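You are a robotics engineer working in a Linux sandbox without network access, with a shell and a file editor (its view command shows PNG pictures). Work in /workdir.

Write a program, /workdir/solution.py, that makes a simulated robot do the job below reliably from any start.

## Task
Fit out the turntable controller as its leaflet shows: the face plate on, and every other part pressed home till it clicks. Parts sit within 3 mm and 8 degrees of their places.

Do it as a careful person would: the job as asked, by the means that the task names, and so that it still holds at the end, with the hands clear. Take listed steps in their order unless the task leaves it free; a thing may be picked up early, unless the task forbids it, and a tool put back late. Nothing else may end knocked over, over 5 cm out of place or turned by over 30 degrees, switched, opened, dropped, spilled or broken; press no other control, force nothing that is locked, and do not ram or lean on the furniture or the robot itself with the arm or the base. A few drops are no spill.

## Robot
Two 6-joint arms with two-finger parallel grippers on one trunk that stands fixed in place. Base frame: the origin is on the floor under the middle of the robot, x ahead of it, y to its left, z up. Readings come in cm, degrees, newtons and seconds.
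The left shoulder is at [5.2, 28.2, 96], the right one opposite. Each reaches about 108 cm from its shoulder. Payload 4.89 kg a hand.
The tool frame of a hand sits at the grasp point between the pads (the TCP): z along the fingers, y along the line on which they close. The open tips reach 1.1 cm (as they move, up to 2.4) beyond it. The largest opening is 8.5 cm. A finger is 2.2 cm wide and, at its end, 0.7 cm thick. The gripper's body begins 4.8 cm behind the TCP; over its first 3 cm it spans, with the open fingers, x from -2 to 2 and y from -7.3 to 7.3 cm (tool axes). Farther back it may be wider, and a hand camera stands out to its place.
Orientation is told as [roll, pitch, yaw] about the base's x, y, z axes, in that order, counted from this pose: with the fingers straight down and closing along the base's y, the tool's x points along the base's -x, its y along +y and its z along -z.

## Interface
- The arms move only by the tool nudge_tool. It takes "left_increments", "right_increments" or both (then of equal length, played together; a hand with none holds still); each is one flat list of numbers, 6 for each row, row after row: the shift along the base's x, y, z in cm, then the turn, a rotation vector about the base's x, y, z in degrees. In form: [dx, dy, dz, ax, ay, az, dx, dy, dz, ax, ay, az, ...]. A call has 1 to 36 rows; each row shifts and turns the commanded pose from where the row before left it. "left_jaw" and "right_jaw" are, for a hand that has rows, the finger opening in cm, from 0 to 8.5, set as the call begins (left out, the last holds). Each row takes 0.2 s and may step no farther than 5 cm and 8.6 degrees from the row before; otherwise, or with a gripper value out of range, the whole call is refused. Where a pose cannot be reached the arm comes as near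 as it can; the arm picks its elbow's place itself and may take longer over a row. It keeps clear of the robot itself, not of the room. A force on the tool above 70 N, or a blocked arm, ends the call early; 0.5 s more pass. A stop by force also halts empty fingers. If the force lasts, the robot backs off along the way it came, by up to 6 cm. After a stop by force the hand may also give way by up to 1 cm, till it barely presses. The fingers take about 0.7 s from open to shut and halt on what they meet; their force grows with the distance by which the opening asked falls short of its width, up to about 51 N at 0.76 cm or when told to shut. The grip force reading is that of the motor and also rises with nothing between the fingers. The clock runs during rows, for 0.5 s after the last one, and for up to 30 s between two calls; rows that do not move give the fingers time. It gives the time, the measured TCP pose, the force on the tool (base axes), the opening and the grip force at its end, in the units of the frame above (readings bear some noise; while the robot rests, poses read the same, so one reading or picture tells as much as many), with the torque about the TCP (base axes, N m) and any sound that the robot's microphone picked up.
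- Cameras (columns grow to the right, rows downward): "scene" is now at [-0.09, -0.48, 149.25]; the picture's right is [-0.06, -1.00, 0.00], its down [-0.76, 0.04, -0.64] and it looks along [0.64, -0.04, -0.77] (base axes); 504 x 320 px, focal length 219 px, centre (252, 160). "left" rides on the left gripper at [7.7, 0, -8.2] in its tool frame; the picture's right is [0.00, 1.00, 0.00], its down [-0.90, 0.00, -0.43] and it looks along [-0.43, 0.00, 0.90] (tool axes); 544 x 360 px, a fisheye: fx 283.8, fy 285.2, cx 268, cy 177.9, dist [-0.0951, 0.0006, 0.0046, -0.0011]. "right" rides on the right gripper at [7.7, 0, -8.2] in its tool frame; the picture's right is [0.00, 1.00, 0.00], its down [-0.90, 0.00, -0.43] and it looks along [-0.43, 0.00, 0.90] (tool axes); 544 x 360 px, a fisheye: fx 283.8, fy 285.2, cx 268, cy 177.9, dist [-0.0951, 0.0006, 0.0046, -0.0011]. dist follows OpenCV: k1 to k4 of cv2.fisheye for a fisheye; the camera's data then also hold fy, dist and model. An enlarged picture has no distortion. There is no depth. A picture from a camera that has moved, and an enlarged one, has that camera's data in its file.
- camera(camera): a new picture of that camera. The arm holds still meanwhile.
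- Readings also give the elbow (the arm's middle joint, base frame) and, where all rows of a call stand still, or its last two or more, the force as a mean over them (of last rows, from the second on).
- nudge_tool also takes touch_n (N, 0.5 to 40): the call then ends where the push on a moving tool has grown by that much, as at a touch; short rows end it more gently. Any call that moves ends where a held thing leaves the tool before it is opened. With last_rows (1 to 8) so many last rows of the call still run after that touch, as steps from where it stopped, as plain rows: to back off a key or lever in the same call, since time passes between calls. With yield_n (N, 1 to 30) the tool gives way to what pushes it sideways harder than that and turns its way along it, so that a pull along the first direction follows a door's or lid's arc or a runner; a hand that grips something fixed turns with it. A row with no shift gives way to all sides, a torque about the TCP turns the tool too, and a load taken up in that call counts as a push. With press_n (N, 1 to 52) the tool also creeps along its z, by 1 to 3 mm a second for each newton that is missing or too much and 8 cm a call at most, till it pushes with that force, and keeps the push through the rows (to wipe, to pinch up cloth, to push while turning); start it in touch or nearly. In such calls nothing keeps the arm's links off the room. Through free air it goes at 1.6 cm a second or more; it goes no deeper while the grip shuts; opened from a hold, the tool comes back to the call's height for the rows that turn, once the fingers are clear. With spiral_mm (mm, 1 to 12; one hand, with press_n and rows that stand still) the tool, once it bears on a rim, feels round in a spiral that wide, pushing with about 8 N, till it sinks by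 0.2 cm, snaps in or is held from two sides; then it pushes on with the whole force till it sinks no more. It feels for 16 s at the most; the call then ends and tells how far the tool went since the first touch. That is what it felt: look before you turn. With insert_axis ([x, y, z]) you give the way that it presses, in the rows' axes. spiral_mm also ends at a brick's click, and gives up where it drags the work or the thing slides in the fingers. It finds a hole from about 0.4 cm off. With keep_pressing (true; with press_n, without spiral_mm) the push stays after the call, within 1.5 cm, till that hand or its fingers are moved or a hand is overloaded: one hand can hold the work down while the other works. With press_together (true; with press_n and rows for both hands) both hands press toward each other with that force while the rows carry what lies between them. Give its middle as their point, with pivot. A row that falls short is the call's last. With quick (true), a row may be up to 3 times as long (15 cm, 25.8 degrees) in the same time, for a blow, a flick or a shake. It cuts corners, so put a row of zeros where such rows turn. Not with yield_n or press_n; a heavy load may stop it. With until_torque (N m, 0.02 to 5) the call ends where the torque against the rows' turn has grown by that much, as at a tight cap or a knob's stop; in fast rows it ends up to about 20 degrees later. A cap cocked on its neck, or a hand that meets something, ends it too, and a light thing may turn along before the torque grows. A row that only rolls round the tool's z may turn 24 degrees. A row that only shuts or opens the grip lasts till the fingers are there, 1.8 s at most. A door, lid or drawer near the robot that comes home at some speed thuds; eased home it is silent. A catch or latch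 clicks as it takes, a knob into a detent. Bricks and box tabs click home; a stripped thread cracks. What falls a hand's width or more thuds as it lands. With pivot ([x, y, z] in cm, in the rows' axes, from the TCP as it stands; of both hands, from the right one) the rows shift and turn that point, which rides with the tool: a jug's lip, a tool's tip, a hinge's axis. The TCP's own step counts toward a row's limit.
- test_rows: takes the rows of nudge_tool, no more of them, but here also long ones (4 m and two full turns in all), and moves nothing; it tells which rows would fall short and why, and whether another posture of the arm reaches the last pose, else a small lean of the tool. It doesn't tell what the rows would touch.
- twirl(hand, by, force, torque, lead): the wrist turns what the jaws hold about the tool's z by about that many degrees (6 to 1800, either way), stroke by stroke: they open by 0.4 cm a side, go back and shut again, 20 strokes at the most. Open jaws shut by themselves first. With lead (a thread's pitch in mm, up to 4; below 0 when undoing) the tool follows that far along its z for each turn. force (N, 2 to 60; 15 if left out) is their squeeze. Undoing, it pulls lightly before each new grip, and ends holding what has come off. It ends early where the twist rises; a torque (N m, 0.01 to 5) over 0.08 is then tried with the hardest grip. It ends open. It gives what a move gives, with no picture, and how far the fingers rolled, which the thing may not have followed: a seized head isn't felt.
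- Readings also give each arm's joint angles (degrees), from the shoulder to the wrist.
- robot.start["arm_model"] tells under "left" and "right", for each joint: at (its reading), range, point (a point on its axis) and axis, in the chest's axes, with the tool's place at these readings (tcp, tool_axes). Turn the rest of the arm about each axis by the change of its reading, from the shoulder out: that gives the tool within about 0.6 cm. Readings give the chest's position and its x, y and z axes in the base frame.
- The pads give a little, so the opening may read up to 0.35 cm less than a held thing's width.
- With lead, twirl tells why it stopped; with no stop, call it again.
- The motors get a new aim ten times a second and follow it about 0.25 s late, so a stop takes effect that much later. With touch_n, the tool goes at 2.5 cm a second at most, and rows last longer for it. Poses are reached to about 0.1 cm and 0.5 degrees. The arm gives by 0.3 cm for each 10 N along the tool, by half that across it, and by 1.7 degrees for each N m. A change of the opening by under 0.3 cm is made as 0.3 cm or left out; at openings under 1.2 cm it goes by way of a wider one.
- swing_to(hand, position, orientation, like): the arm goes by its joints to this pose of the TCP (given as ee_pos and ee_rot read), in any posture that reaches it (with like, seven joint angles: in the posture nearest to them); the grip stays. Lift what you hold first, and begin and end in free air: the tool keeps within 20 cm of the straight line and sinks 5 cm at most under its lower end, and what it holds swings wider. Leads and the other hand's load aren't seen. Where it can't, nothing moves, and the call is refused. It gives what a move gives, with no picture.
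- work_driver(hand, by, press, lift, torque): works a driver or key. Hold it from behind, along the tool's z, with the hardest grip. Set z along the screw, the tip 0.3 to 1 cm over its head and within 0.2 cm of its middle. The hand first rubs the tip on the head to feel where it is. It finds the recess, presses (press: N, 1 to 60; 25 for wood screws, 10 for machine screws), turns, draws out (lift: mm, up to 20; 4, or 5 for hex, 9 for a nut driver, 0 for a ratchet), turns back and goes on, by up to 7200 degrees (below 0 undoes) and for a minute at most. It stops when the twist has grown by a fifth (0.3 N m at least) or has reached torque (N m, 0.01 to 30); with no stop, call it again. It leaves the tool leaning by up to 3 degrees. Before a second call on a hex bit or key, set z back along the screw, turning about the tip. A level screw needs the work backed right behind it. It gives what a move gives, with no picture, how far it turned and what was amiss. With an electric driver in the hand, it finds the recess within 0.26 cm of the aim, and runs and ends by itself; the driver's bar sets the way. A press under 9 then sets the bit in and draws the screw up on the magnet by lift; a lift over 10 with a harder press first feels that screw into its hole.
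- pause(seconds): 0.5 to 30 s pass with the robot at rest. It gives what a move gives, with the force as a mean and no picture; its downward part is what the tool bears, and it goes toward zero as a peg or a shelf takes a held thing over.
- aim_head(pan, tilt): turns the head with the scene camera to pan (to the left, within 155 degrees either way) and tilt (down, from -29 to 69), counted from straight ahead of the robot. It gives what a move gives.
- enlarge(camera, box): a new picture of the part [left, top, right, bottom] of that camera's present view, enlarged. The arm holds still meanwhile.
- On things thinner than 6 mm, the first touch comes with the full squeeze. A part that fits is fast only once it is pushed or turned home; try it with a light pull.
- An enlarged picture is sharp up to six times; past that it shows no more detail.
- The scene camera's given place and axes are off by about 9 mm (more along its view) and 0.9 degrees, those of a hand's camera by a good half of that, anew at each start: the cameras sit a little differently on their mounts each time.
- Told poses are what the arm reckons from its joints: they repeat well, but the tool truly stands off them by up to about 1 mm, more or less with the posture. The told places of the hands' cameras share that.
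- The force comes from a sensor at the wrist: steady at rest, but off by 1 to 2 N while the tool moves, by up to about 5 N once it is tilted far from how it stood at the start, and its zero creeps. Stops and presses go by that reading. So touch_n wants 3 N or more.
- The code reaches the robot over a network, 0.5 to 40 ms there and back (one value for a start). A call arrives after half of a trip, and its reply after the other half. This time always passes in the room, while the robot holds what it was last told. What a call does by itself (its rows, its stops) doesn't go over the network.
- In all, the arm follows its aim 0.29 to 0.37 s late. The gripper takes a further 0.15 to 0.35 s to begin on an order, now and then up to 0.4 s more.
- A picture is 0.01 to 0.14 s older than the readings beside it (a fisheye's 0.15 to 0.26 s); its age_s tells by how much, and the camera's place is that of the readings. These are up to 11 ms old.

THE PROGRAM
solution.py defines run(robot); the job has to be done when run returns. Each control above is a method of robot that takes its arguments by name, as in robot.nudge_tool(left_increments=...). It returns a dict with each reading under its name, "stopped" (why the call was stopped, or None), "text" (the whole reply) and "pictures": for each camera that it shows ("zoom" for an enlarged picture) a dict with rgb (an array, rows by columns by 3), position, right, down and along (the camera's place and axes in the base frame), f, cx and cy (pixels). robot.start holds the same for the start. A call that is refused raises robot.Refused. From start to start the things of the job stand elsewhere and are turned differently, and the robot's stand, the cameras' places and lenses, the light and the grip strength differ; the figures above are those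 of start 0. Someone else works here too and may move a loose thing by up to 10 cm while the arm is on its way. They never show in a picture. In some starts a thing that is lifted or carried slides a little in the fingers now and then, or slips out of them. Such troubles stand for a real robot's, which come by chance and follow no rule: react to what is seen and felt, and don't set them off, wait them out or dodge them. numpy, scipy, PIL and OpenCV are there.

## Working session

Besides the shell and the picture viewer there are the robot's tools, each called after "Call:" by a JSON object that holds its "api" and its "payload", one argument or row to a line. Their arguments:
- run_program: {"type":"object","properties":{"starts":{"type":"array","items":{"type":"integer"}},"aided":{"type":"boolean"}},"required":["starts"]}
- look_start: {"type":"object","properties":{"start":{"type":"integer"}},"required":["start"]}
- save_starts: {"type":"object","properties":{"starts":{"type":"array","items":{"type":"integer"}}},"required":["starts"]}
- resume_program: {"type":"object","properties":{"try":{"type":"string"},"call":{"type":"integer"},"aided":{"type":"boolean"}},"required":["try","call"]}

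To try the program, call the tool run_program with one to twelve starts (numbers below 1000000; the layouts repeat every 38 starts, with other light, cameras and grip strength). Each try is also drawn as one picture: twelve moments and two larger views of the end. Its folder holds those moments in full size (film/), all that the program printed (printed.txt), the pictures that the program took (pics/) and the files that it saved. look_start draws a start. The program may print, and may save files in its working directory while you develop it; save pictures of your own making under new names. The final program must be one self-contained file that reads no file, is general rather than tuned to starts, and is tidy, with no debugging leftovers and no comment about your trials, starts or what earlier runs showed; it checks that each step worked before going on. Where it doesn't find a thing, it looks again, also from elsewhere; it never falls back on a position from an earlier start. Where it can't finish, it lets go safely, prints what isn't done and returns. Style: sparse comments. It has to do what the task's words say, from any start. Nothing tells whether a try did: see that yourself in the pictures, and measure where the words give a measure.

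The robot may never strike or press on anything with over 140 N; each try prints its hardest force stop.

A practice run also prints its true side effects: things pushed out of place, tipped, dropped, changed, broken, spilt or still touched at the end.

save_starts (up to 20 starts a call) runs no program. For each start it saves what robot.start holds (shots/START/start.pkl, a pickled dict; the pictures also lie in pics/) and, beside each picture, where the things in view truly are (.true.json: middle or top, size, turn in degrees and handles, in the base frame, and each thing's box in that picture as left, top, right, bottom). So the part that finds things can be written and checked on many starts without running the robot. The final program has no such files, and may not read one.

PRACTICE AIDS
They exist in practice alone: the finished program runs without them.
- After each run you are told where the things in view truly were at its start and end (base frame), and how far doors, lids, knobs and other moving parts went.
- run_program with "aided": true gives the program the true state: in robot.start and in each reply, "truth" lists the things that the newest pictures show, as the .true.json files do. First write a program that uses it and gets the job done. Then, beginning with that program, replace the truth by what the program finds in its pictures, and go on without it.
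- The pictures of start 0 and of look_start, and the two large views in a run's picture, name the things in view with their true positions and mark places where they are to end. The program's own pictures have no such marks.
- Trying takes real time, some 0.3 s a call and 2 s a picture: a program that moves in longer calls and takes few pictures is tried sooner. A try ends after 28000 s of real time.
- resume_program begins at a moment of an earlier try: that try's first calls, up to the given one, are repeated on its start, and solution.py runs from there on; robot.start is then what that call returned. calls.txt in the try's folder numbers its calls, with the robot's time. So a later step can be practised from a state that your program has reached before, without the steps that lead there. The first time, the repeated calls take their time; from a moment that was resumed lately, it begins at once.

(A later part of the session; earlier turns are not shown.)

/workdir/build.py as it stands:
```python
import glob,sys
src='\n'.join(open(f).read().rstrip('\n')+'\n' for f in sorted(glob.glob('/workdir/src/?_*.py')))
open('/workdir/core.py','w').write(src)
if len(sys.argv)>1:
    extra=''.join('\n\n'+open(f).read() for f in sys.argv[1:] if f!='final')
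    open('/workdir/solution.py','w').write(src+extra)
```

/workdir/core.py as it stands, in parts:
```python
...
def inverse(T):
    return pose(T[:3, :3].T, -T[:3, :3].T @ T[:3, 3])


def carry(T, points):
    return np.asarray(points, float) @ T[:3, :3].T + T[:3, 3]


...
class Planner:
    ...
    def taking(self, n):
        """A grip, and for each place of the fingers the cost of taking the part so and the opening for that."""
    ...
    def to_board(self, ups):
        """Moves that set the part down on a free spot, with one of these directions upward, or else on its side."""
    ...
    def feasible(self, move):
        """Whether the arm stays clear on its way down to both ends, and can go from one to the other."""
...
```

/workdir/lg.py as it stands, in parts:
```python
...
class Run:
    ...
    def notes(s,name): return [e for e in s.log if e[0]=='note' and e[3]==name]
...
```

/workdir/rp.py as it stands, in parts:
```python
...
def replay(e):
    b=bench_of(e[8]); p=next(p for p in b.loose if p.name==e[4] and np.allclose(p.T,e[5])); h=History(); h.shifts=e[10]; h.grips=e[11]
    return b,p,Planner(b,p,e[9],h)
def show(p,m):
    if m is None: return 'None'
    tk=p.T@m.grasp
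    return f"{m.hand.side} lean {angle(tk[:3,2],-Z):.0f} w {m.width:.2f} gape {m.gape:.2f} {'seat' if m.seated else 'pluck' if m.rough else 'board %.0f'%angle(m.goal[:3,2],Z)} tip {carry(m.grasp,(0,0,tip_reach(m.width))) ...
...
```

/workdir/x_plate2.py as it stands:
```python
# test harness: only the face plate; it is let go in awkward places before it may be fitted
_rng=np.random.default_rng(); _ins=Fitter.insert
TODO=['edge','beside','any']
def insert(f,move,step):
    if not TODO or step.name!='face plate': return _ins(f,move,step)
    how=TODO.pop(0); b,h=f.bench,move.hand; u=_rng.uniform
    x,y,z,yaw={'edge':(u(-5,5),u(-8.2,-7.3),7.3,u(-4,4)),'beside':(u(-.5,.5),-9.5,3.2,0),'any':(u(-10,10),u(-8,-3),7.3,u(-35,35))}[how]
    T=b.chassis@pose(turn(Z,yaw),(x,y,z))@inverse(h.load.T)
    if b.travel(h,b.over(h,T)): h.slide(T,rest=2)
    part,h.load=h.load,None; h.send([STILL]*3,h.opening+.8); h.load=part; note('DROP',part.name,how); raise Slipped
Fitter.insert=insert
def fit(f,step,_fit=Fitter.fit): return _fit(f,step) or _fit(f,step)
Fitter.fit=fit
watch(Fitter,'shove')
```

```bash
cd /workdir && python3 build.py x_log.py x_job.py x_plate2.py && python3 -c "import solution" && echo ok && cat tr.py | head -40
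```

```text
ok
from lg import *
def trace(r,a=0,b=10**9,moves=True):
    for e in r.log:
        if not a<=e[1]<=b: continue
        if e[0]=='move':
            if moves or (e[10] and 'touch_n' not in e[5]) or any('heard' in l for l in e[11]):
                ex=[l[:60] if l.startswith('heard') else l.split('): ')[-1][:34] for l in e[11]]
                print(f"{e[1]} {e[2]:.0f} {e[3][0]}{e[4]}",' '.join(f'{k.split("_")[-1] if "jaw" in k else k}={round(v,2) if isinstance(v,float) else v}' for k,v in e[5].items() if k!='insert_axis'),np.array(e[6]).round(2),np.array(e[7]).round(0),'F',np.array(e[8]).round(0),'w',e[9],*ex)
        elif e[0]=='note':
            if e[3]=='plan':
                m=e[6]; T=e[5]
                print(f"{e[1]} PLAN {e[4]} at",T[:3,3].round(1),'tilt %.0f'%angle(T[:3,2],Z),m and (m['hand'],'lean %.0f/%.0f'%(angle((T@m['grasp'])[:3,2],-Z),angle((m['goal']@m['grasp'])[:3,2],-Z)),'w %.1f'%m['width'],'gape %.1f'%m['gape'],'seat' if m['seated'] else 'PLUCK' if m.get('rough') else 'board %.0f'%angle(m['goal'][:3,2],Z),m['goal'][:3,3].round(1)),'cpu %.1f'%e[7])
            elif e[3]=='map': print(e[1],'MAP',len(e[8]),[(p['colour'][:3],*p['point'][:2].round(0).astype(int).tolist()) for p in e[8][:0]])
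            elif e[3] in('review','truth','load','short'): pass
            elif e[3]=='search': print(e[1],'SEARCH',e[4],e[8])
            else: print(e[1],'NOTE',*[x.round(2) if isinstance(x,np.ndarray) else x for x in e[3:]])
        elif e[3]=='firm_match':
            if moves: print(f"{e[1]}   match {e[4][0]}",(to6(pose(e[5][0][:3,:3]@e[4][1][:3,:3].T,e[5][0][:3,3]-e[4][1][:3,3]))).round(2),'%.2f'%e[5][1])
        elif e[3] in('read_part','read_plate'):
            R=e[5]
            if moves and R: print(f"{e[1]}   read {R[0][1]} sc {R[0][0]:.2f} lead {lead(R):.2f} tilt {angle(R[0][2][:3,2],Z):.0f}",carry(R[0][2],KINDS[R[0][1]].middle).round(2))
        elif e[3]=='inspect': (moves or e[5]) and print(e[6],e[1],'inspect',e[4][1]['colour'],e[4][1]['point'].round(1),e[5])
        elif e[3] in('check_chassis','check_load','overlap','sightings','find_leaflet','board_in_scene','find_chassis'):
            if moves and e[3]=='overlap': print(e[1],'  overlap %.2f'%e[5])
        elif e[3]=='calibration': print(e[1],'calib',to6(e[5][0]).round(2),'%.3f'%e[5][2])
        elif moves or e[5] is False or e[3] in('recover','push') or (e[5] is None and e[3]!='set_down') or isinstance(e[5],str): print(e[6],e[1],e[3],e[5] if not isinstance(e[5],(np.ndarray,list,dict)) else '')
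if __name__=='__main__':
    r=Run(sys.argv[1])
    if len(sys.argv)>2: trace(r,int(sys.argv[2]),int(sys.argv[3]))
    else: trace(r,moves=False)
```

Call:
{"api": "run_program", "payload": {
  "starts": [22,25,37,34,32,18],
  "aided": true
}}

```text
start 22: the program ran to its end; ended at 1393 s after 866 calls; force stops 0; side effects: none; picture: runs/025_start22/film.png
truly, at the start (base frame, cm): controller chassis middle [64.0, 6.6, 78.0], turned -47.0 degrees; face plate middle [42.6, 12.6, 75.6], turned -47.0 degrees; orange relay middle [66.3, 22.8, 76.0], turned -82.0 degrees; fuse carrier middle [67.0, -14.3, 75.5], turned 43.0 degrees; fuse carrier middle [60.8, -10.6, 75.5], turned 31.0 degrees; short terminal plug middle [47.8, 26.0, 75.5], turned -6.0 degrees; long terminal plug middle [43.8, 19.6, 75.5], turned 115.0 degrees; timer module middle [76.3, -2.8, 75.6], turned -46.0 degrees; round capacitor middle [59.4, 25.4, 76.1], turned -115.0 degrees; fluted knob middle [74.2, -16.2, 75.7], turned 69.0 degrees; fluted knob middle [70.5, -19.5, 75.7], turned -83.0 degrees; red lamp lens middle [83.8, -9.3, 75.7], turned -55.0 degrees; blue work board middle [62.6, 5.2, 74.4], turned -47.0 degrees; purple cloth middle [62.9, 43.4, 75.6], its own corners [[55.4, 53.1, 74.1], [67.6, 47.6, 74.1], [63.1, 33.3, 74.1], [59.9, 34.0, 74.1]], 26% lying open; controller leaflet middle [92.1, 22.6, 87.3], turned -49.0 degrees
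truly, at the end (base frame, cm): controller chassis middle [64.1, 6.6, 78.0], turned -47.0 degrees; face plate middle [60.7, 3.5, 79.0], turned -48.0 degrees; orange relay middle [62.6, 15.2, 79.8], turned 133.0 degrees; fuse carrier middle [69.0, 8.1, 78.9], turned 133.0 degrees; fuse carrier middle [72.2, 4.7, 79.0], turned 134.0 degrees; short terminal plug middle [59.4, 12.3, 78.9], turned 133.0 degrees; long terminal plug middle [62.9, 8.5, 78.9], turned 132.0 degrees; timer module middle [67.8, 3.2, 79.2], turned -47.0 degrees; round capacitor middle [65.8, 11.6, 79.7], turned -136.0 degrees; fluted knob middle [56.6, 8.0, 80.7], turned 86.0 degrees; fluted knob middle [60.5, 3.8, 80.7], turned -74.0 degrees; red lamp lens middle [64.9, -1.1, 80.6], turned -41.0 degrees; purple cloth middle [62.9, 43.4, 75.6], its own corners [[55.4, 53.1, 74.1], [67.6, 47.6, 74.1], [63.1, 33.3, 74.1], [59.9, 34.0, 74.1]], 26% lying open
The fuse carrier slipped out of the fingers; looking for it.
The face plate slipped out of the fingers; looking for it.
The face plate slipped out of the fingers; looking for it.
The face plate slipped out of the fingers; looking for it.
All parts are fitted.
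calls 866 t 1393.3 cpu 118

start 25: the program ran to its end; ended at 1931 s after 1133 calls; force stops 0; side effects: none; picture: runs/025_start25/film.png
truly, at the start (base frame, cm): controller chassis middle [69.3, 3.2, 78.0], turned -45.0 degrees; face plate middle [53.6, 1.2, 75.6], turned 126.0 degrees; orange relay middle [64.7, 22.9, 76.0], turned -49.0 degrees; fuse carrier middle [92.3, -2.6, 75.5], turned 70.0 degrees; fuse carrier middle [87.1, -15.3, 75.5], turned -156.0 degrees; short terminal plug middle [58.9, 28.2, 75.5], turned 114.0 degrees; long terminal plug middle [54.9, 11.2, 75.5], turned -47.0 degrees; timer module middle [82.3, -20.7, 75.6], turned -66.0 degrees; round capacitor middle [51.0, 14.1, 76.1], turned 160.0 degrees; fluted knob middle [84.8, -2.5, 75.7], turned -177.0 degrees; fluted knob middle [66.9, -11.4, 75.7], turned 120.0 degrees; red lamp lens middle [89.9, -11.6, 75.7], turned 19.0 degrees; purple cloth middle [66.5, 39.9, 75.6], its own corners [[59.0, 49.6, 74.1], [71.1, 44.1, 74.1], [66.6, 29.8, 74.1], [63.5, 30.4, 74.1]], 26% lying open; blue work board middle [67.9, 1.8, 74.4], turned -45.0 degrees; controller leaflet middle [98.6, 15.6, 87.3], turned -36.0 degrees
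truly, at the end (base frame, cm): controller chassis middle [69.3, 3.2, 78.0], turned -45.0 degrees; face plate middle [62.3, -3.3, 76.5], turned -43.0 degrees; orange relay middle [67.3, 11.6, 79.8], turned -44.0 degrees; fuse carrier middle [74.1, 5.0, 78.9], turned 135.0 degrees; fuse carrier middle [77.4, 1.7, 78.9], turned 135.0 degrees; short terminal plug middle [64.3, 8.7, 78.9], turned 135.0 degrees; long terminal plug middle [68.0, 5.0, 78.9], turned -44.0 degrees; timer module middle [73.1, 0.0, 79.3], turned -45.0 degrees; round capacitor middle [70.7, 8.3, 79.7], turned -161.0 degrees; fluted knob middle [84.8, -2.5, 75.7], turned -177.0 degrees; fluted knob middle [66.9, -11.4, 75.7], turned 120.0 degrees; red lamp lens middle [89.9, -11.6, 75.7], turned 19.0 degrees
The face plate slipped out of the fingers; looking for it.
The face plate slipped out of the fingers; looking for it.
Stopped: GiveUp('the face plate could not be fitted')
Not fitted: face plate, knob, knob, lens
calls 1133 t 1931.4 cpu 293

start 37: the program ran to its end; ended at 927 s after 642 calls; force stops 0; side effects: none; picture: runs/025_start37/film.png
truly, at the start (base frame, cm): controller chassis middle [69.4, 8.9, 78.0], turned -45.0 degrees; face plate middle [47.8, 14.1, 75.6], turned -45.0 degrees; orange relay middle [56.9, 15.7, 76.0], turned -126.0 degrees; fuse carrier middle [83.0, 0.0, 75.5], turned -105.0 degrees; fuse carrier middle [86.5, -7.7, 75.5], turned -163.0 degrees; short terminal plug middle [59.1, 24.0, 75.5], turned 175.0 degrees; long terminal plug middle [61.7, 27.1, 75.5], turned -6.0 degrees; timer module middle [95.7, 0.9, 75.6], turned -167.0 degrees; round capacitor middle [49.3, 26.9, 76.1], turned 159.0 degrees; fluted knob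 middle [79.5, -13.8, 75.7], turned 68.0 degrees; red lamp lens middle [81.0, -6.9, 75.7], turned 40.0 degrees; blue work board middle [68.0, 7.5, 74.4], turned -45.0 degrees; purple cloth middle [66.5, 47.0, 75.6], its own corners [[59.0, 56.7, 74.1], [71.1, 51.2, 74.1], [66.6, 36.8, 74.1], [63.5, 37.5, 74.1]], 26% lying open; controller leaflet middle [97.3, 25.2, 87.3], turned -45.0 degrees
truly, at the end (base frame, cm): controller chassis middle [69.4, 8.9, 78.0], turned -45.0 degrees; face plate middle [47.8, 14.1, 75.6], turned -45.0 degrees; orange relay middle [67.5, 17.4, 79.8], turned 135.0 degrees; fuse carrier middle [74.2, 10.6, 78.9], turned -45.0 degrees; fuse carrier middle [77.5, 7.4, 79.0], turned 135.0 degrees; short terminal plug middle [64.5, 14.4, 78.9], turned 135.0 degrees; long terminal plug middle [68.2, 10.7, 78.9], turned -45.0 degrees; timer module middle [95.8, 0.9, 75.6], turned -167.0 degrees; round capacitor middle [70.8, 14.0, 79.7], turned -143.0 degrees; fluted knob middle [79.5, -13.8, 75.7], turned 68.0 degrees; fluted knob middle [89.1, 5.0, 75.7], turned 42.0 degrees; red lamp lens middle [81.0, -6.9, 75.7], turned 40.0 degrees; controller leaflet middle [97.3, 25.2, 87.3], turned -45.0 degrees; blue work board middle [68.0, 7.5, 74.4], turned -45.0 degrees; teal gear motor middle [122.4, -24.1, 75.8], turned -45.0 degrees
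The relay slipped out of the fingers; looking for it.
Stopped: GiveUp('the timer could not be fitted')
Not fitted: timer, face plate, knob, knob, lens
calls 642 t 927.4 cpu 47

start 34: the program ran to its end; ended at 1908 s after 1359 calls; force stops 0; side effects: none; picture: runs/025_start34/film.png
truly, at the start (base frame, cm): controller chassis middle [46.3, -40.8, 78.0], turned -88.0 degrees; face plate middle [34.1, -22.2, 75.6], turned -88.0 degrees; orange relay middle [53.4, -22.1, 76.0], turned 7.0 degrees; fuse carrier middle [33.0, -52.9, 75.5], turned -96.0 degrees; fuse carrier middle [39.2, -68.1, 75.5], turned -149.0 degrees; short terminal plug middle [34.4, -36.2, 75.5], turned 112.0 degrees; long terminal plug middle [56.0, -28.6, 75.5], turned 49.0 degrees; timer module middle [51.1, -56.3, 75.6], turned 131.0 degrees; round capacitor middle [40.0, -18.9, 76.1], turned 15.0 degrees; fluted knob middle [31.5, -64.0, 75.7], turned -18.0 degrees; fluted knob middle [29.7, -48.2, 75.7], turned -42.0 degrees; red lamp lens middle [56.4, -68.1, 75.7], turned -63.0 degrees; purple cloth middle [70.2, -13.8, 75.6], its own corners [[71.8, -1.6, 74.1], [76.5, -14.1, 74.1], [63.2, -21.0, 74.1], [61.4, -18.3, 74.1]], 26% lying open; blue work board middle [44.3, -40.8, 74.4], turned -88.0 degrees
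truly, at the end (base frame, cm): controller chassis middle [46.3, -40.8, 78.0], turned -88.0 degrees; face plate middle [41.7, -41.0, 79.0], turned -89.0 degrees; orange relay middle [50.7, -33.2, 79.8], turned 92.0 degrees; fuse carrier middle [51.2, -47.4, 78.9], turned -88.0 degrees; fuse carrier middle [51.0, -42.9, 79.0], turned -88.0 degrees; short terminal plug middle [46.5, -33.4, 78.9], turned 92.0 degrees; long terminal plug middle [46.7, -38.6, 78.9], turned -87.0 degrees; timer module middle [46.9, -45.8, 79.2], turned 92.0 degrees; round capacitor middle [50.9, -38.0, 79.7], turned 83.0 degrees; fluted knob middle [41.7, -40.5, 80.7], turned 15.0 degrees; fluted knob middle [41.5, -34.7, 80.7], turned -95.0 degrees; red lamp lens middle [41.9, -47.1, 80.6], turned -66.0 degrees
The relay slipped out of the fingers; looking for it.
The fuse carrier slipped out of the fingers; looking for it.
The long plug slipped out of the fingers; looking for it.
The face plate slipped out of the fingers; looking for it.
The face plate slipped out of the fingers; looking for it.
The face plate slipped out of the fingers; looking for it.
The face plate slipped out of the fingers; looking for it.
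The knob slipped out of the fingers; looking for it.
All parts are fitted.
calls 1359 t 1908.2 cpu 171

start 32: the program ran to its end; ended at 1680 s after 1097 calls; force stops 0; side effects: none; picture: runs/025_start32/film.png
truly, at the start (base frame, cm): controller chassis middle [44.7, -42.2, 78.0], turned -91.0 degrees; face plate middle [33.5, -23.0, 75.6], turned -91.0 degrees; orange relay middle [33.0, -36.9, 76.0], turned 101.0 degrees; fuse carrier middle [39.7, -62.6, 75.5], turned 120.0 degrees; fuse carrier middle [36.9, -68.1, 75.5], turned 70.0 degrees; short terminal plug middle [41.4, -14.3, 75.5], turned 162.0 degrees; long terminal plug middle [52.8, -22.7, 75.5], turned 148.0 degrees; timer module middle [28.7, -56.6, 75.6], turned 77.0 degrees; round capacitor middle [57.6, -32.3, 76.1], turned -67.0 degrees; fluted knob middle [43.4, -57.2, 75.7], turned -35.0 degrees; fluted knob middle [49.8, -60.6, 75.7], turned 88.0 degrees; red lamp lens middle [55.9, -68.2, 75.7], turned 37.0 degrees; blue work board middle [42.7, -42.1, 74.4], turned -91.0 degrees; controller leaflet middle [75.1, -48.9, 87.3], turned -97.0 degrees; purple cloth middle [70.2, -13.8, 75.6], its own corners [[71.8, -1.6, 74.1], [76.5, -14.1, 74.1], [63.2, -21.1, 74.1], [61.4, -18.3, 74.1]], 26% lying open; cross coupler middle [59.5, -93.5, 75.3], turned -45.0 degrees
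truly, at the end (base frame, cm): controller chassis middle [44.8, -42.2, 78.0], turned -91.0 degrees; face plate middle [40.2, -42.2, 79.0], turned -90.0 degrees; orange relay middle [49.5, -34.9, 79.8], turned 89.0 degrees; fuse carrier middle [49.3, -44.5, 79.0], turned 89.0 degrees; fuse carrier middle [49.3, -49.1, 78.9], turned 88.0 degrees; short terminal plug middle [45.3, -34.8, 78.9], turned 89.0 degrees; long terminal plug middle [45.2, -40.0, 78.9], turned -91.0 degrees; timer module middle [45.1, -47.2, 79.2], turned 90.0 degrees; round capacitor middle [49.4, -39.7, 79.7], turned 117.0 degrees; fluted knob middle [40.2, -41.7, 80.7], turned -19.0 degrees; fluted knob middle [40.3, -35.9, 80.7], turned 109.0 degrees; red lamp lens middle [40.1, -48.3, 80.6], turned 48.0 degrees
The relay was not gripped; looking for it again.
The face plate slipped out of the fingers; looking for it.
The face plate was not gripped; looking for it again.
The face plate slipped out of the fingers; looking for it.
The face plate slipped out of the fingers; looking for it.
All parts are fitted.
calls 1097 t 1680.0 cpu 132

start 18: the program ran to its end; ended at 2134 s after 1203 calls; force stops 0; side effects: ctl knob1 on the floor; picture: runs/025_start18/film.png
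truly, at the start (base frame, cm): controller chassis middle [75.0, -5.0, 78.0], turned -46.0 degrees; face plate middle [51.5, 3.7, 75.6], turned 126.0 degrees; orange relay middle [65.3, 6.8, 76.0], turned -139.0 degrees; fuse carrier middle [73.1, -25.0, 75.5], turned -21.0 degrees; fuse carrier middle [90.2, -2.9, 75.5], turned 179.0 degrees; short terminal plug middle [56.8, 8.4, 75.5], turned 56.0 degrees; long terminal plug middle [60.7, 3.1, 75.5], turned 132.0 degrees; timer module middle [90.8, -16.4, 75.6], turned -6.0 degrees; round capacitor middle [58.3, 15.1, 76.1], turned -55.0 degrees; fluted knob middle [72.3, -18.6, 75.7], turned -44.0 degrees; red lamp lens middle [75.7, -21.9, 75.7], turned 75.0 degrees; purple cloth middle [73.5, 32.8, 75.6], its own corners [[66.0, 42.5, 74.1], [78.2, 37.0, 74.1], [73.7, 22.7, 74.1], [70.5, 23.4, 74.1]], 26% lying open; blue work board middle [73.6, -6.3, 74.4], turned -46.0 degrees
truly, at the end (base frame, cm): controller chassis middle [75.1, -4.9, 78.0], turned -46.0 degrees; face plate middle [69.0, -10.0, 76.9], turned -43.0 degrees; orange relay middle [73.3, 3.6, 79.8], turned 133.0 degrees; fuse carrier middle [83.1, -6.7, 78.9], turned -46.0 degrees; fuse carrier middle [79.9, -3.3, 78.9], turned -46.0 degrees; short terminal plug middle [70.2, 0.7, 78.9], turned 134.0 degrees; long terminal plug middle [73.8, -3.1, 78.9], turned 134.0 degrees; timer module middle [78.8, -8.3, 79.2], turned -46.0 degrees; round capacitor middle [76.6, 0.1, 79.6], turned -58.0 degrees; fluted knob middle [95.3, -23.0, 75.7], turned 44.0 degrees; fluted knob middle [231.9, -130.1, 1.1], turned 161.0 degrees; red lamp lens middle [75.7, -22.1, 75.7], turned 77.0 degrees
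The face plate slipped out of the fingers; looking for it.
The face plate was not gripped; looking for it again.
The face plate slipped out of the fingers; looking for it.
The face plate slipped out of the fingers; looking for it.
Stopped: GiveUp('the face plate could not be fitted')
Not fitted: face plate, knob, knob, lens
calls 1203 t 2134.1 cpu 374
```

```bash
cd /workdir && python3 tr.py runs/025_start37 | cut -c1-200 | tail -70
```

```text
496 502 recover None
502 PLAN timer at [96.2 -0.5 75.5] tilt 91 None cpu 0.3
502 508 inspect blue [95.9  1.  75.6] True
502 508 recover None
508 PLAN timer at [96.2 -0.4 75.5] tilt 90 None cpu 0.3
508 514 inspect blue [95.9  1.  75.6] True
508 514 recover None
514 PLAN timer at [96.2 -0.4 75.6] tilt 90 None cpu 0.3
514 520 inspect blue [95.9  1.  75.6] True
514 520 recover None
520 PLAN timer at [96.2 -0.4 75.5] tilt 90 None cpu 0.3
520 526 inspect blue [95.9  1.  75.6] True
520 526 recover None
526 PLAN timer at [96.2 -0.5 75.5] tilt 90 None cpu 0.3
526 532 inspect blue [95.9  1.  75.6] True
526 532 recover None
532 PLAN timer at [96.2 -0.5 75.5] tilt 90 None cpu 0.3
532 538 inspect blue [95.9  1.  75.6] True
532 538 recover None
538 PLAN timer at [96.2 -0.5 75.5] tilt 90 None cpu 0.2
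538 544 inspect blue [95.9  1.  75.6] True
538 544 recover None
544 PLAN timer at [96.2 -0.4 75.5] tilt 90 None cpu 0.2
544 550 inspect blue [95.9  1.  75.6] True
544 550 recover None
550 PLAN timer at [96.2 -0.5 75.5] tilt 91 None cpu 0.2
550 556 inspect blue [95.9  1.  75.6] True
550 556 recover None
556 PLAN timer at [96.2 -0.5 75.5] tilt 91 None cpu 0.3
556 562 inspect blue [95.9  1.  75.6] True
556 562 recover None
562 PLAN timer at [96.2 -0.5 75.5] tilt 90 None cpu 0.3
562 568 inspect blue [95.9  1.  75.6] True
562 568 recover None
568 PLAN timer at [96.3 -0.5 75.4] tilt 91 None cpu 0.3
568 574 inspect blue [95.9  1.  75.6] True
568 574 recover None
574 PLAN timer at [96.2 -0.4 75.4] tilt 90 None cpu 0.2
574 580 inspect blue [95.9  1.  75.6] True
574 580 recover None
580 PLAN timer at [96.2 -0.5 75.4] tilt 90 None cpu 0.2
580 586 inspect blue [95.9  1.  75.6] True
580 586 recover None
586 PLAN timer at [96.3 -0.5 75.4] tilt 91 None cpu 0.3
586 592 inspect blue [96.   1.  75.6] True
586 592 recover None
592 PLAN timer at [96.2 -0.5 75.5] tilt 92 None cpu 0.2
592 598 inspect blue [95.9  1.  75.6] True
592 598 recover None
598 PLAN timer at [96.2 -0.5 75.4] tilt 90 None cpu 0.3
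598 604 inspect blue [95.9  1.  75.6] True
598 604 recover None
604 PLAN timer at [96.2 -0.5 75.5] tilt 91 None cpu 0.3
604 610 inspect blue [95.9  1.  75.6] True
604 610 recover None
610 PLAN timer at [96.2 -0.5 75.5] tilt 90 None cpu 0.3
610 616 inspect blue [95.9  1.  75.6] True
610 616 recover None
616 PLAN timer at [96.2 -0.5 75.5] tilt 91 None cpu 0.3
616 622 inspect blue [95.9  1.  75.6] True
616 622 recover None
622 PLAN timer at [96.2 -0.4 75.4] tilt 90 None cpu 0.3
622 628 inspect blue [95.9  1.  75.6] True
622 628 recover None
628 PLAN timer at [96.2 -0.4 75.4] tilt 90 None cpu 0.3
628 634 inspect blue [95.9  1.  75.6] True
628 634 recover None
634 PLAN timer at [96.2 -0.5 75.4] tilt 90 None cpu 0.2
634 640 inspect blue [95.9  1.  75.6] True
634 640 recover None
```

View /workdir/runs/025_start37/film.png

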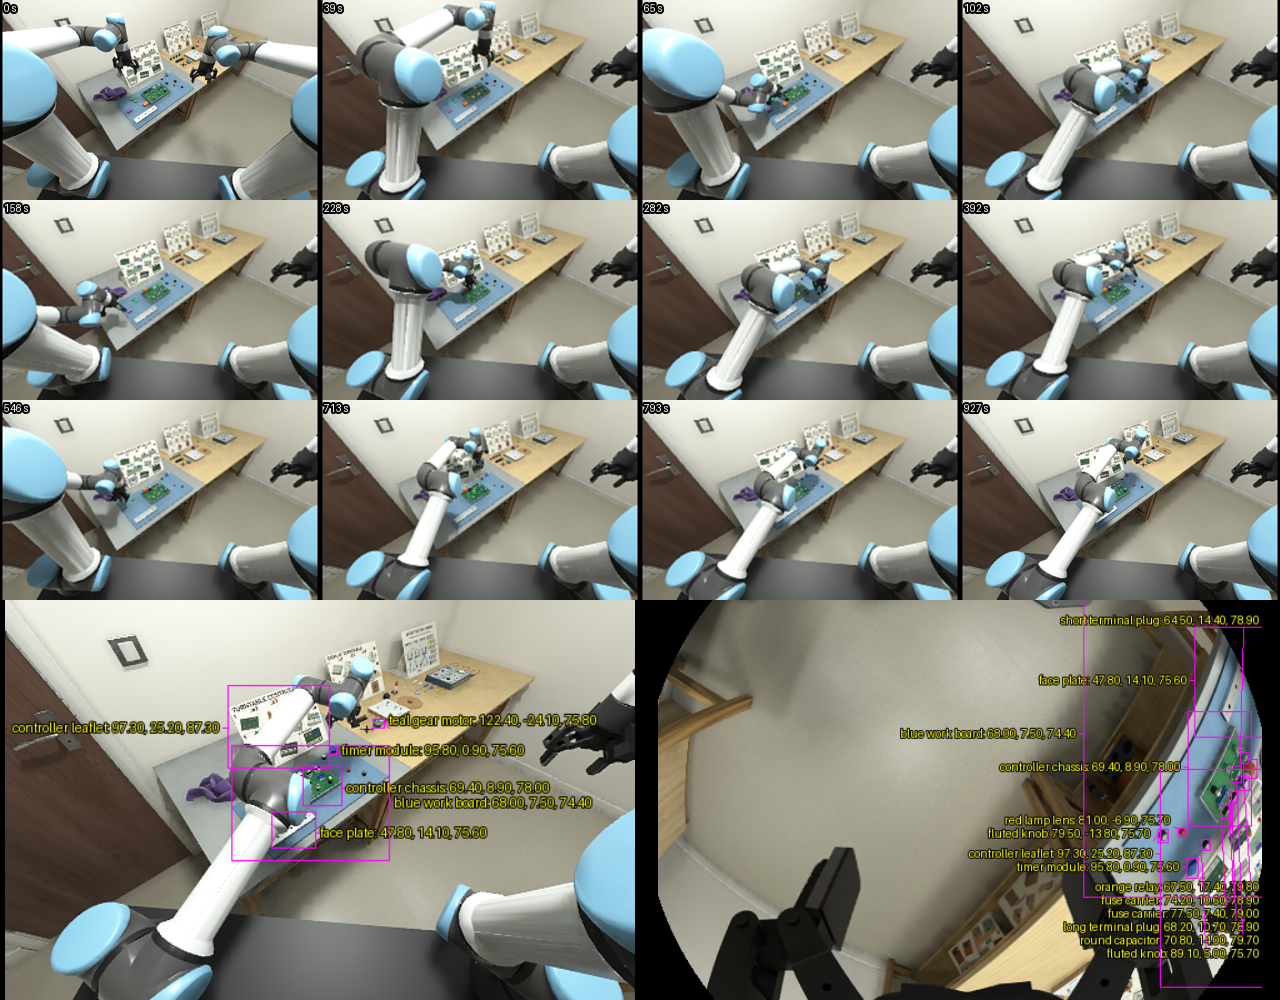

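```bash
cd /workdir && cat rp.py; cat src/e_arm.py src/f_room.py; cat simplan.py | head -60
```

```text
# replay logged plans offline: rp.py RUN n
from simplan import *
def bench_of(st):
    b=Bench(Fake()); b.board,b.chassis,b.leaflet,b.cloth=(st[k] for k in('board','chassis','leaflet','cloth'))
    mk=lambda p:Part(p['colour'],p['point'],p['name'],p['T'])
    b.loose=[mk(p) for p in st['loose']]; b.fitted=[mk(p) for p in st['fitted']]
    for h,T in zip(b.hands,st['hands']): h.T=T; h.calibrated=True
    b.hand=next(h for h in b.hands if h.side==st['hand']); b.use=lambda h:setattr(b,'hand',h); return b
def replay(e):
    b=bench_of(e[8]); p=next(p for p in b.loose if p.name==e[4] and np.allclose(p.T,e[5])); h=History(); h.shifts=e[10]; h.grips=e[11]
    return b,p,Planner(b,p,e[9],h)
def show(p,m):
    if m is None: return 'None'
    tk=p.T@m.grasp
    return f"{m.hand.side} lean {angle(tk[:3,2],-Z):.0f} w {m.width:.2f} gape {m.gape:.2f} {'seat' if m.seated else 'pluck' if m.rough else 'board %.0f'%angle(m.goal[:3,2],Z)} tip {carry(m.grasp,(0,0,tip_reach(m.width))).round(2)} y {m.grasp[:3,1].round(2)} z {m.grasp[:3,2].round(2)} goal {m.goal[:3,3].round(1)}"
if __name__=='__main__':
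    for a in sys.argv[1:]:
        d,n=a.split(':'); e=next(e for e in Run(d).notes('plan') if e[1]>=int(n)); b,p,pl=replay(e); t0=time.time(); m=pl.best(); print(a,e[4],show(p,m),'%.1fs'%(time.time()-t0))
        t0=time.time()
        for c,m in pl.pluck()[:4]: print('   ',round(c),show(p,m),pl.feasible(m))
        print(time.time()-t0)

# ---------------------------------------------------------------- the arms

DOWN = np.diag([-1.0, 1.0, -1.0])
MIRROR = np.diag([1.0, -1.0, 1.0, 1.0])
BASE = np.array([6.0, -42.0, 96.0])
UPPER, FORE, WRIST, SIDE, HAND = 42.5, 39.2, 10.0, 13.4, 24.2
CAMERA = pose(np.array([[0, 1, 0], [-0.9029, 0, -0.4297], [-0.4297, 0, 0.9029]]).T, (7.7, 0, -8.15))
OPEN = 8.5


def tip_reach(opening):
    """How far the finger tips stand beyond the TCP."""
    return np.sqrt(5.75 ** 2 - (opening / 2 - 0.55) ** 2) - 3.3


def upright(yaw, lean=0.0):
    """Fingers down and the camera facing along yaw; a positive lean raises the camera."""
    return turn(Z, yaw) @ turn(Y, lean) @ DOWN


class Posture:
    """The joints that put a hand at pose T. The left arm mirrors the right one."""

    def __init__(self, side, T):
        flip = MIRROR if side == "left" else np.eye(4)
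        T = flip @ T @ flip
        x, z = T[:3, 0], T[:3, 2]
        centre = T[:3, 3] - HAND * z - BASE
        self.pan = np.arctan2(centre[1], centre[0]) - np.arcsin(SIDE / max(np.hypot(*centre[:2]), SIDE))
        out = np.array([np.cos(self.pan), np.sin(self.pan), 0])
        across = np.array([-out[1], out[0], 0])
        pitch, bend = np.arctan2(z @ out, -z[2]), -np.arcsin(np.clip(z @ across, -1, 1))
        link = np.cos(pitch) * out + np.sin(pitch) * Z
        roll = np.arctan2(link @ T[:3, 1], -link @ x)
        self.wrist = np.degrees([pitch, bend, roll])
        far, high = centre @ out - WRIST * np.cos(pitch), centre[2] - WRIST * np.sin(pitch)
        self.stretch = np.hypot(far, high)
        elbow = np.arccos(np.clip((self.stretch ** 2 - UPPER ** 2 - FORE ** 2) / (2 * UPPER * FORE), -1, 1))
        lift = np.arctan2(far, high) - np.arctan2(FORE * np.sin(elbow), UPPER + FORE * np.cos(elbow))
        self.ok = 18 < self.stretch < UPPER + FORE - 0.6 and abs(self.wrist[2]) < 170 and abs(self.wrist[1]) < 70
        joints = [UPPER * (np.sin(lift) * out + np.cos(lift) * Z), far * out + high * Z, centre]
        self.elbow, self.knuckle, self.centre = (carry(flip, BASE + j) for j in joints)
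        self.across = flip[:3, :3] @ across


def pose_for(side, position, wrist):
    """The hand's pose at this position with the wrist's pitch, bend and roll as given."""
    flip = MIRROR if side == "left" else np.eye(4)
    local = turn(Y, -wrist[0]) @ turn(X, -wrist[1]) @ DOWN @ turn(Z, wrist[2])
    T = pose(DOWN, flip[:3, :3] @ position)
    for _ in range(6):
        T[:3, :3] = turn(Z, np.degrees(Posture("right", T).pan)) @ local
    return flip @ T @ flip


def glide(side, A, B, step=4.0, swivel=7.5):
    """Poses from A to B: a straight line, with the wrist's joints turning evenly."""
    a, b = Posture(side, A).wrist, Posture(side, B).wrist
    n = max(np.linalg.norm(B[:3, 3] - A[:3, 3]) / step, np.linalg.norm(b - a) / swivel,
            np.linalg.norm(turn_between(A, B)) / swivel, 1)
    shares = np.linspace(0, 1, int(np.ceil(n)) + 1)[1:-1]
    return [pose_for(side, A[:3, 3] + s * (B[:3, 3] - A[:3, 3]), a + s * (b - a)) for s in shares] + [B]


def rows_along(start, poses):
    rows = []
    for T in poses:
        row = np.concatenate([T[:3, 3] - start[:3, 3], turn_between(start, T)])
        n = int(max(np.linalg.norm(row[:3]) / 4.8, np.linalg.norm(row[3:]) / 8.4)) + 1
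        rows += [row / n] * n
        start = T
    return rows


# ---------------------------------------------------------------- keeping clear

def box(middle, size, T=np.eye(4)):
    """A box as one row: its middle, half sizes and axes, for a frame at pose T."""
    return np.concatenate([carry(T, middle), np.array(size) / 2, T[:3, :3].T.ravel()])[None]


def between(low, high, T=np.eye(4)):
    return box(np.add(low, high) / 2, np.abs(np.subtract(high, low)), T)


def moved(boxes, T):
    axes = boxes[:, 6:].reshape(-1, 3, 3) @ T[:3, :3].T
    return np.hstack([carry(T, boxes[:, :3]), boxes[:, 3:6], axes.reshape(-1, 9)])


def as_solids(boxes):
    axes = boxes[:, 6:].reshape(-1, 3, 3)
    return [np.column_stack([np.vstack([a, -a]), np.concatenate([a @ b[:3], -a @ b[:3]]) + np.tile(b[3:6], 2)])
            for a, b in zip(axes, boxes)]


def clearance(A, B, shifts=np.zeros((1, 3)), enough=3.0):
    """The least gap between boxes A and boxes B, for each shift of A; negative where they overlap."""
    a, b = A[:, 6:].reshape(-1, 3, 3), B[:, 6:].reshape(-1, 3, 3)
    span_a = (np.abs(a) * A[:, 3:6, None]).sum(1) + np.ptp(shifts, axis=0) / 2 + enough
    span_b = (np.abs(b) * B[:, 3:6, None]).sum(1)
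    apart = A[:, None, :3] + (shifts.min(0) + shifts.max(0)) / 2 - B[None, :, :3]
    i, j = np.nonzero((np.abs(apart) < span_a[:, None] + span_b[None]).all(2))
    if not len(i):
        return np.full(len(shifts), enough)
    a, b = a[i], b[j]
    axes = np.concatenate([a, b, np.cross(a[:, :, None], b[:, None]).reshape(-1, 9, 3)], 1)
    length = np.linalg.norm(axes, axis=2)
    axes = axes / np.maximum(length, 0.05)[..., None]
    radius = (np.abs(axes @ a.transpose(0, 2, 1)) * A[i, None, 3:6]).sum(2)
    radius += (np.abs(axes @ b.transpose(0, 2, 1)) * B[j, None, 3:6]).sum(2) + 99 * (length < 0.05)
    offset = axes @ (A[i, :3] - B[j, :3])[..., None] + axes @ shifts.T
    return np.minimum((np.abs(offset) - radius[..., None]).max(1).min(0), enough)


def finger_boxes(opening):
    y, tip = opening / 2, tip_reach(opening)
    return np.vstack([between((-x, side * (y + inner), tip - top), (x, side * (y + outer), tip - end))
                      for side in (-1, 1) for x, inner, outer, top, end in (
                          (1.1, 0, 0.68, 3.75, 0), (0.75, 0.6, 1.35, 4, 0.55),
                          (1.95, 0.1, 1.45, 7.5, 3.85), (1.4, 1, 3.4, 7.5, 4.4))])


HAND_BODY = np.vstack([between((-2, -7.5, -10.3), (2, 7.5, -4.8)), between((-3.8, -3.8, -19), (3.8, 3.8, -8.8)),
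                       between((-5.9, -1.8, -12.7), (-3.4, 1.8, -8.4)), between((3.7, -1, -13.2), (7, 1, -10.5)),
                       box((0, 0, -1.9), (2.9, 2.9, 3.3), CAMERA), between((-4.5, -4.5, -30), (4.5, 4.5, -19))])


def beam(p, q, width):
    return box((0, 0, 0), (width, width, np.linalg.norm(q - p) + width), pose(swing(Z, unit(q - p)), (p + q) / 2))


def body_boxes(side, T):
    """All of a hand at pose T but its fingers, with the wrist and the forearm."""
    arm = Posture(side, T)
    bend = arm.knuckle + SIDE * arm.across
    return np.vstack([moved(HAND_BODY, T), beam(bend, arm.centre, 9), beam(arm.knuckle, bend, 9),
                      beam(arm.elbow, arm.knuckle, 9)])


def drum(middle, width, height, T):
    return np.vstack([box((0, 0, 0), (width, 0.42 * width, height), T @ pose(turn(Z, a), middle))
                      for a in (0, 45, 90, 135)])


def part_boxes(kind, T):
    return drum(kind.middle, *kind.size[1:], T) if kind.round else box(kind.middle, kind.size, T)


def chassis_boxes(T):
    boxes = [box((0, 0, PCB / 2), (21, 14.4, PCB), T), drum((*CAP_RING, PCB), 3.0, 1.6, T)]
    boxes += [box((*xy, PCB), (*np.add(bore, 0.64), 1.6), T) for xy, bore in BORES.values()]
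    boxes += [drum((*xy, PCB), 1.86, 3.5, T) for xy in SHAFTS + (LAMP,)]
    boxes += [box((*xy, 5), (0.7, 0.7, 2.3), T) for xy in SHAFTS] + [box((*LAMP, 5), (1, 1, 1.3), T)]
    return np.vstack(boxes)


BOARD_SIZE = (62.0, 30.0, 0.9)
SHEET = pose(turn(X, -27), (0, -9.65, 0))


def leaflet_boxes(T):
    return np.vstack([between((-21, 0, 0), (21, 6, 29.8), T @ SHEET), between((-21, -3, 0), (21, 9.7, 13), T)])

# offline planner check on the true layouts of logged survey runs
from lg import *
import time
class Fake:
    class Refused(Exception): pass
    def __init__(s): s.start=pickle.load(open('shots/0/start.pkl','rb'))
    def test_rows(s,**k): return {'text':'ok'}
def fake_bench(r):
    b=Bench(Fake()); e=r.notes('map')[0]; b.board,b.chassis,b.leaflet,b.cloth=e[4:8]
    b.loose=[Part(p['colour'],p['point'],p['name'],p['T']) for p in r.notes('parts')[0][4]]
    for h in b.hands: h.T=b.rest_pose(h); h.calibrated=h.parked=True
    b.use=lambda h:setattr(b,'hand',h); return b
if __name__=='__main__':
  for d in sys.argv[1:]:
    r=Run(d); b=fake_bench(r); print('==',d)
    for name,seat,depth in seats():
        p=next((p for p in b.loose if p.name==name),None)
        if p is None: continue
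        for k in range(4):
            t0=time.time(); m=Planner(b,p,b.chassis@seat,[]).best()
            if m is None: print(name,'NO PLAN',time.time()-t0); break
            tk,pt=p.T@m.grasp,m.goal@m.grasp; tip=carry(m.grasp,(0,0,tip_reach(m.width)))
            print(f"{name:12} {m.hand.side:5} tilt {angle(p.T[:3,2],Z):.0f}->{angle(m.goal[:3,2],Z):.0f} {'seat' if m.seated else 'down'} w {m.width} gape {m.gape-m.width:.1f} lean {angle(tk[:3,2],-Z)*np.sign(tk[2,0]):.0f}/{angle(pt[:3,2],-Z)*np.sign(pt[2,0]):.0f} tip",tip.round(2),carry(inverse(b.board),m.goal[:3,3])[:2].round(),f'{time.time()-t0:.1f}s')
            p.put(m.goal)
            if m.seated: b.loose.remove(p); p.put(seat); b.fitted.append(p); break
```

```bash
cd /workdir && python3 tr.py runs/025_start37 | cut -c1-200 | head -50; ls runs | grep -c . ; ls -d runs/*start37 runs/*start1063 2>/dev/null
```

```text
20 calib [-0.42  0.35 -0.83 -0.31  0.88 -0.47] 0.030
38 MAP 19 []
47 53 inspect orange [56.9 15.8 75.4] True
54 PLAN relay at [58.7 14.5 75.8] tilt 90 ('left', 'lean 30/60', 'w 2.8', 'gape 4.5', 'board 0', array([ 71.2, -10.6,  74.8])) cpu 0.2
66 84 l30  [ 69.84 -12.23  81.69] [   2.   61. -132.] F [3. 1. 3.] w 0.0 the held thing left the tool; the 
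63 66 set_down Slipped()
68 86 l4  [ 69.84 -12.21  83.41] [   2.   60. -132.] F [ 4.  1. -3.] w 0.0 the held thing left the tool; the 
68 75 inspect orange [ 71.2 -10.8  75.6] True
68 75 recover None
76 PLAN relay at [ 71.1 -10.8  74.9] tilt 1 ('left', 'lean 1/0', 'w 2.8', 'gape 4.5', 'seat', array([67.3, 17.4, 77.6])) cpu 0.2
96 122 l6 press_n=38 [67.57 17.56 82.28] [  -0.   -2. -135.] F [-13.   0.  38.] w 2.81 heard: snap
110 NOTE check relay True False True (array([0.05, 0.01, 2.53]), 0.8)
110 119 inspect purple [49.4 27.  75.4] True
120 PLAN capacitor at [48.1 28.3 76. ] tilt 89 ('left', 'lean 44/45', 'w 2.5', 'gape 4.2', 'board 0', array([49.6, 27.3, 74.8])) cpu 0.5
139 PLAN capacitor at [49.6 27.4 74.8] tilt 0 ('left', 'lean 0/0', 'w 2.5', 'gape 4.2', 'seat', array([70.8, 14.1, 77.7])) cpu 2.9
161 228 l6 press_n=17 spiral_mm=4 [70.67 13.95 81.91] [-0. -1. 47.] F [ 1. -0.  2.] w 2.44 the left tool went since the first it sank and bears again, or is hel
162 230 l6 press_n=27 [70.74 13.99 81.34] [-0. -1. 47.] F [-5.  2. 21.] w 2.44 heard: snap
175 NOTE check capacitor True False True (array([0.04, 0.06, 0.67]), 0.77)
175 181 inspect black [83.   0.2 75.4] True
182 PLAN fuse carrier at [84.2 -0.3 75.4] tilt 89 ('left', 'lean 1/0', 'w 2.6', 'gape 4.3', 'board 90', array([ 72.2, -11.2,  75.4])) cpu 0.4
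201 PLAN fuse carrier at [ 72.3 -11.2  75.4] tilt 90 ('left', 'lean 30/60', 'w 2.6', 'gape 4.3', 'board 0', array([49.6, 27.3, 74.8])) cpu 0.2
222 PLAN fuse carrier at [49.6 27.4 74.8] tilt 0 ('left', 'lean 0/0', 'w 1.2', 'gape 2.9', 'seat', array([74.2, 10.7, 77.7])) cpu 0.3
242 348 l6 press_n=27 [74.15 10.64 81.39] [  1.  -0. -45.] F [-4.  3. 27.] w 1.25 heard: snap
255 NOTE check fuse carrier True False True (array([0.05, 0.02, 2.4 ]), 0.71)
255 261 inspect black [ 79.5 -13.5  75.4] True
261 267 inspect black [88.8  5.4 75.4] True
267 273 inspect black [86.5 -7.7 75.4] True
274 PLAN fuse carrier at [87.  -8.7 75.4] tilt 91 ('left', 'lean 31/60', 'w 2.6', 'gape 3.4', 'board 0', array([ 71.2, -10.6,  74.8])) cpu 0.2
293 PLAN fuse carrier at [ 71.2 -10.6  74.8] tilt 0 ('left', 'lean 0/0', 'w 1.2', 'gape 2.9', 'seat', array([77.5,  7.5, 77.7])) cpu 0.3
314 450 l6 press_n=38 [77.28  7.55 81.44] [  1.  -2. -45.] F [-7.  3. 38.] w 1.25 heard: snap
327 NOTE check fuse carrier True False True (array([0.04, 0.04, 3.24]), 0.71)
327 333 inspect green [59.1 24.2 75.4] True
334 PLAN short plug at [59.1 22.8 75.4] tilt 90 ('left', 'lean 1/0', 'w 1.7', 'gape 3.4', 'board 90', array([53. , 23.5, 75.5])) cpu 0.6
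353 PLAN short plug at [53.  23.5 75.5] tilt 90 ('left', 'lean 30/60', 'w 1.7', 'gape 3.4', 'board 0', array([52.4, 30.2, 74.8])) cpu 0.2
373 PLAN short plug at [52.4 30.2 74.8] tilt 0 ('left', 'lean 0/0', 'w 1.3', 'gape 3.0', 'seat', array([64.4, 14.4, 77.6])) cpu 0.3
394 569 l6 press_n=27 [64.44 14.47 81.38] [  0.  -1. -46.] F [-7.  2. 27.] w 1.29 heard: snap
407 NOTE check short plug True False True (array([ 0.07, -0.04,  2.97]), 0.7)
407 413 inspect green [61.7 27.4 75.4] True
414 PLAN long plug at [62.  28.3 75.7] tilt 92 ('left', 'lean 32/60', 'w 3.2', 'gape 4.9', 'board 0', array([56.7, 23.2, 74.8])) cpu 0.2
433 PLAN long plug at [56.6 23.2 74.8] tilt 0 ('left', 'lean 0/0', 'w 1.3', 'gape 3.0', 'seat', array([68.1, 10.8, 77.6])) cpu 0.3
453 656 l6 press_n=27 [68.15 10.8  81.39] [ -1.   0. -45.] F [-7.  3. 26.] w 1.29 heard: snap
466 NOTE check long plug True False True (array([ 0.02, -0.03,  0.71]), 0.76)
466 472 inspect blue [95.7  1.  75.4] True
472 PLAN timer at [96.2 -0.5 75.5] tilt 90 None cpu 0.3
472 478 inspect blue [95.9  1.  75.6] True
472 478 recover None
478 PLAN timer at [96.2 -0.5 75.5] tilt 90 None cpu 0.3
478 484 inspect blue [95.9  1.  75.6] True
478 484 recover None
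484 PLAN timer at [96.2 -0.4 75.5] tilt 90 None cpu 0.3
91
runs/021_start1063
runs/024_start37
runs/025_start37
```

```bash
cd /workdir && python3 tr.py runs/024_start37 | grep -n "PLAN timer" | cut -c1-200; cat > y1.py <<'E'
from rp import *
r=Run('runs/025_start37'); e=next(e for e in r.notes('plan') if e[1]>=472)
b,p,pl=replay(e)
print('board',to6(b.board).round(1),'leaflet',None if b.leaflet is None else to6(b.leaflet).round(1))
print('part on board',carry(inverse(b.board),p.point).round(1))
for q in b.loose: print(q.colour,q.name,q.point.round(1))
print('cloth',len(b.cloth))
n=sum(np.isfinite(pl.taking(i)[1]).any() for i in range(len(pl.turns))); print('takable',n,'of',len(pl.turns))
for ups in ([Z],None,[-Z]):
    ms=list(pl.to_board(ups)); print(ups,len(ms))
    for c,m in ms[:6]: print('  ',round(c),show(p,m),pl.feasible(m))
E
python3 y1.py
```

```text
64:661 PLAN timer at [96.1 -0.4 75.6] tilt 90 ('left', 'lean 20/20', 'w 5.2', 'gape 6.2', 'PLUCK', array([58.3, 23.1, 75.6])) cpu 2.2
69:682 PLAN timer at [61.1 22.3 75.7] tilt 90 ('left', 'lean 30/60', 'w 4.6', 'gape 6.3', 'board 0', array([52.3, 24.5, 74.9])) cpu 0.2
70:701 PLAN timer at [52.4 24.5 74.9] tilt 0 ('left', 'lean 0/0', 'w 1.5', 'gape 3.2', 'seat', array([73.3,  5.8, 77.7])) cpu 0.3
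board [ 68.1   7.7  74.8   0.   -0.  -44.4] leaflet [ 97.4  25.3  73.9   0.   -0.  -45.2]
part on board [24.5 14.6  0.7]
white None [48.3 13.9 75.6]
red None [81.1 -6.8 75.4]
black knob [ 79.6 -13.7  75.6]
black knob [89.2  5.1 75.7]
blue timer [95.9  1.  75.5]
black None [59.3 13.6 75.4]
black None [34.7 14.  75.4]
black None [30.5 16.2 75.4]
black None [78.  35.6 75.4]
black None [27.  22.7 75.4]
black None [95.3  3.4 75.4]
black None [28.8 21.1 75.4]
black None [57.  -7.9 75.4]
cloth 27
takable 6 of 68
[array([0., 0., 1.])] 0
None 0
[array([-0., -0., -1.])] 0
```

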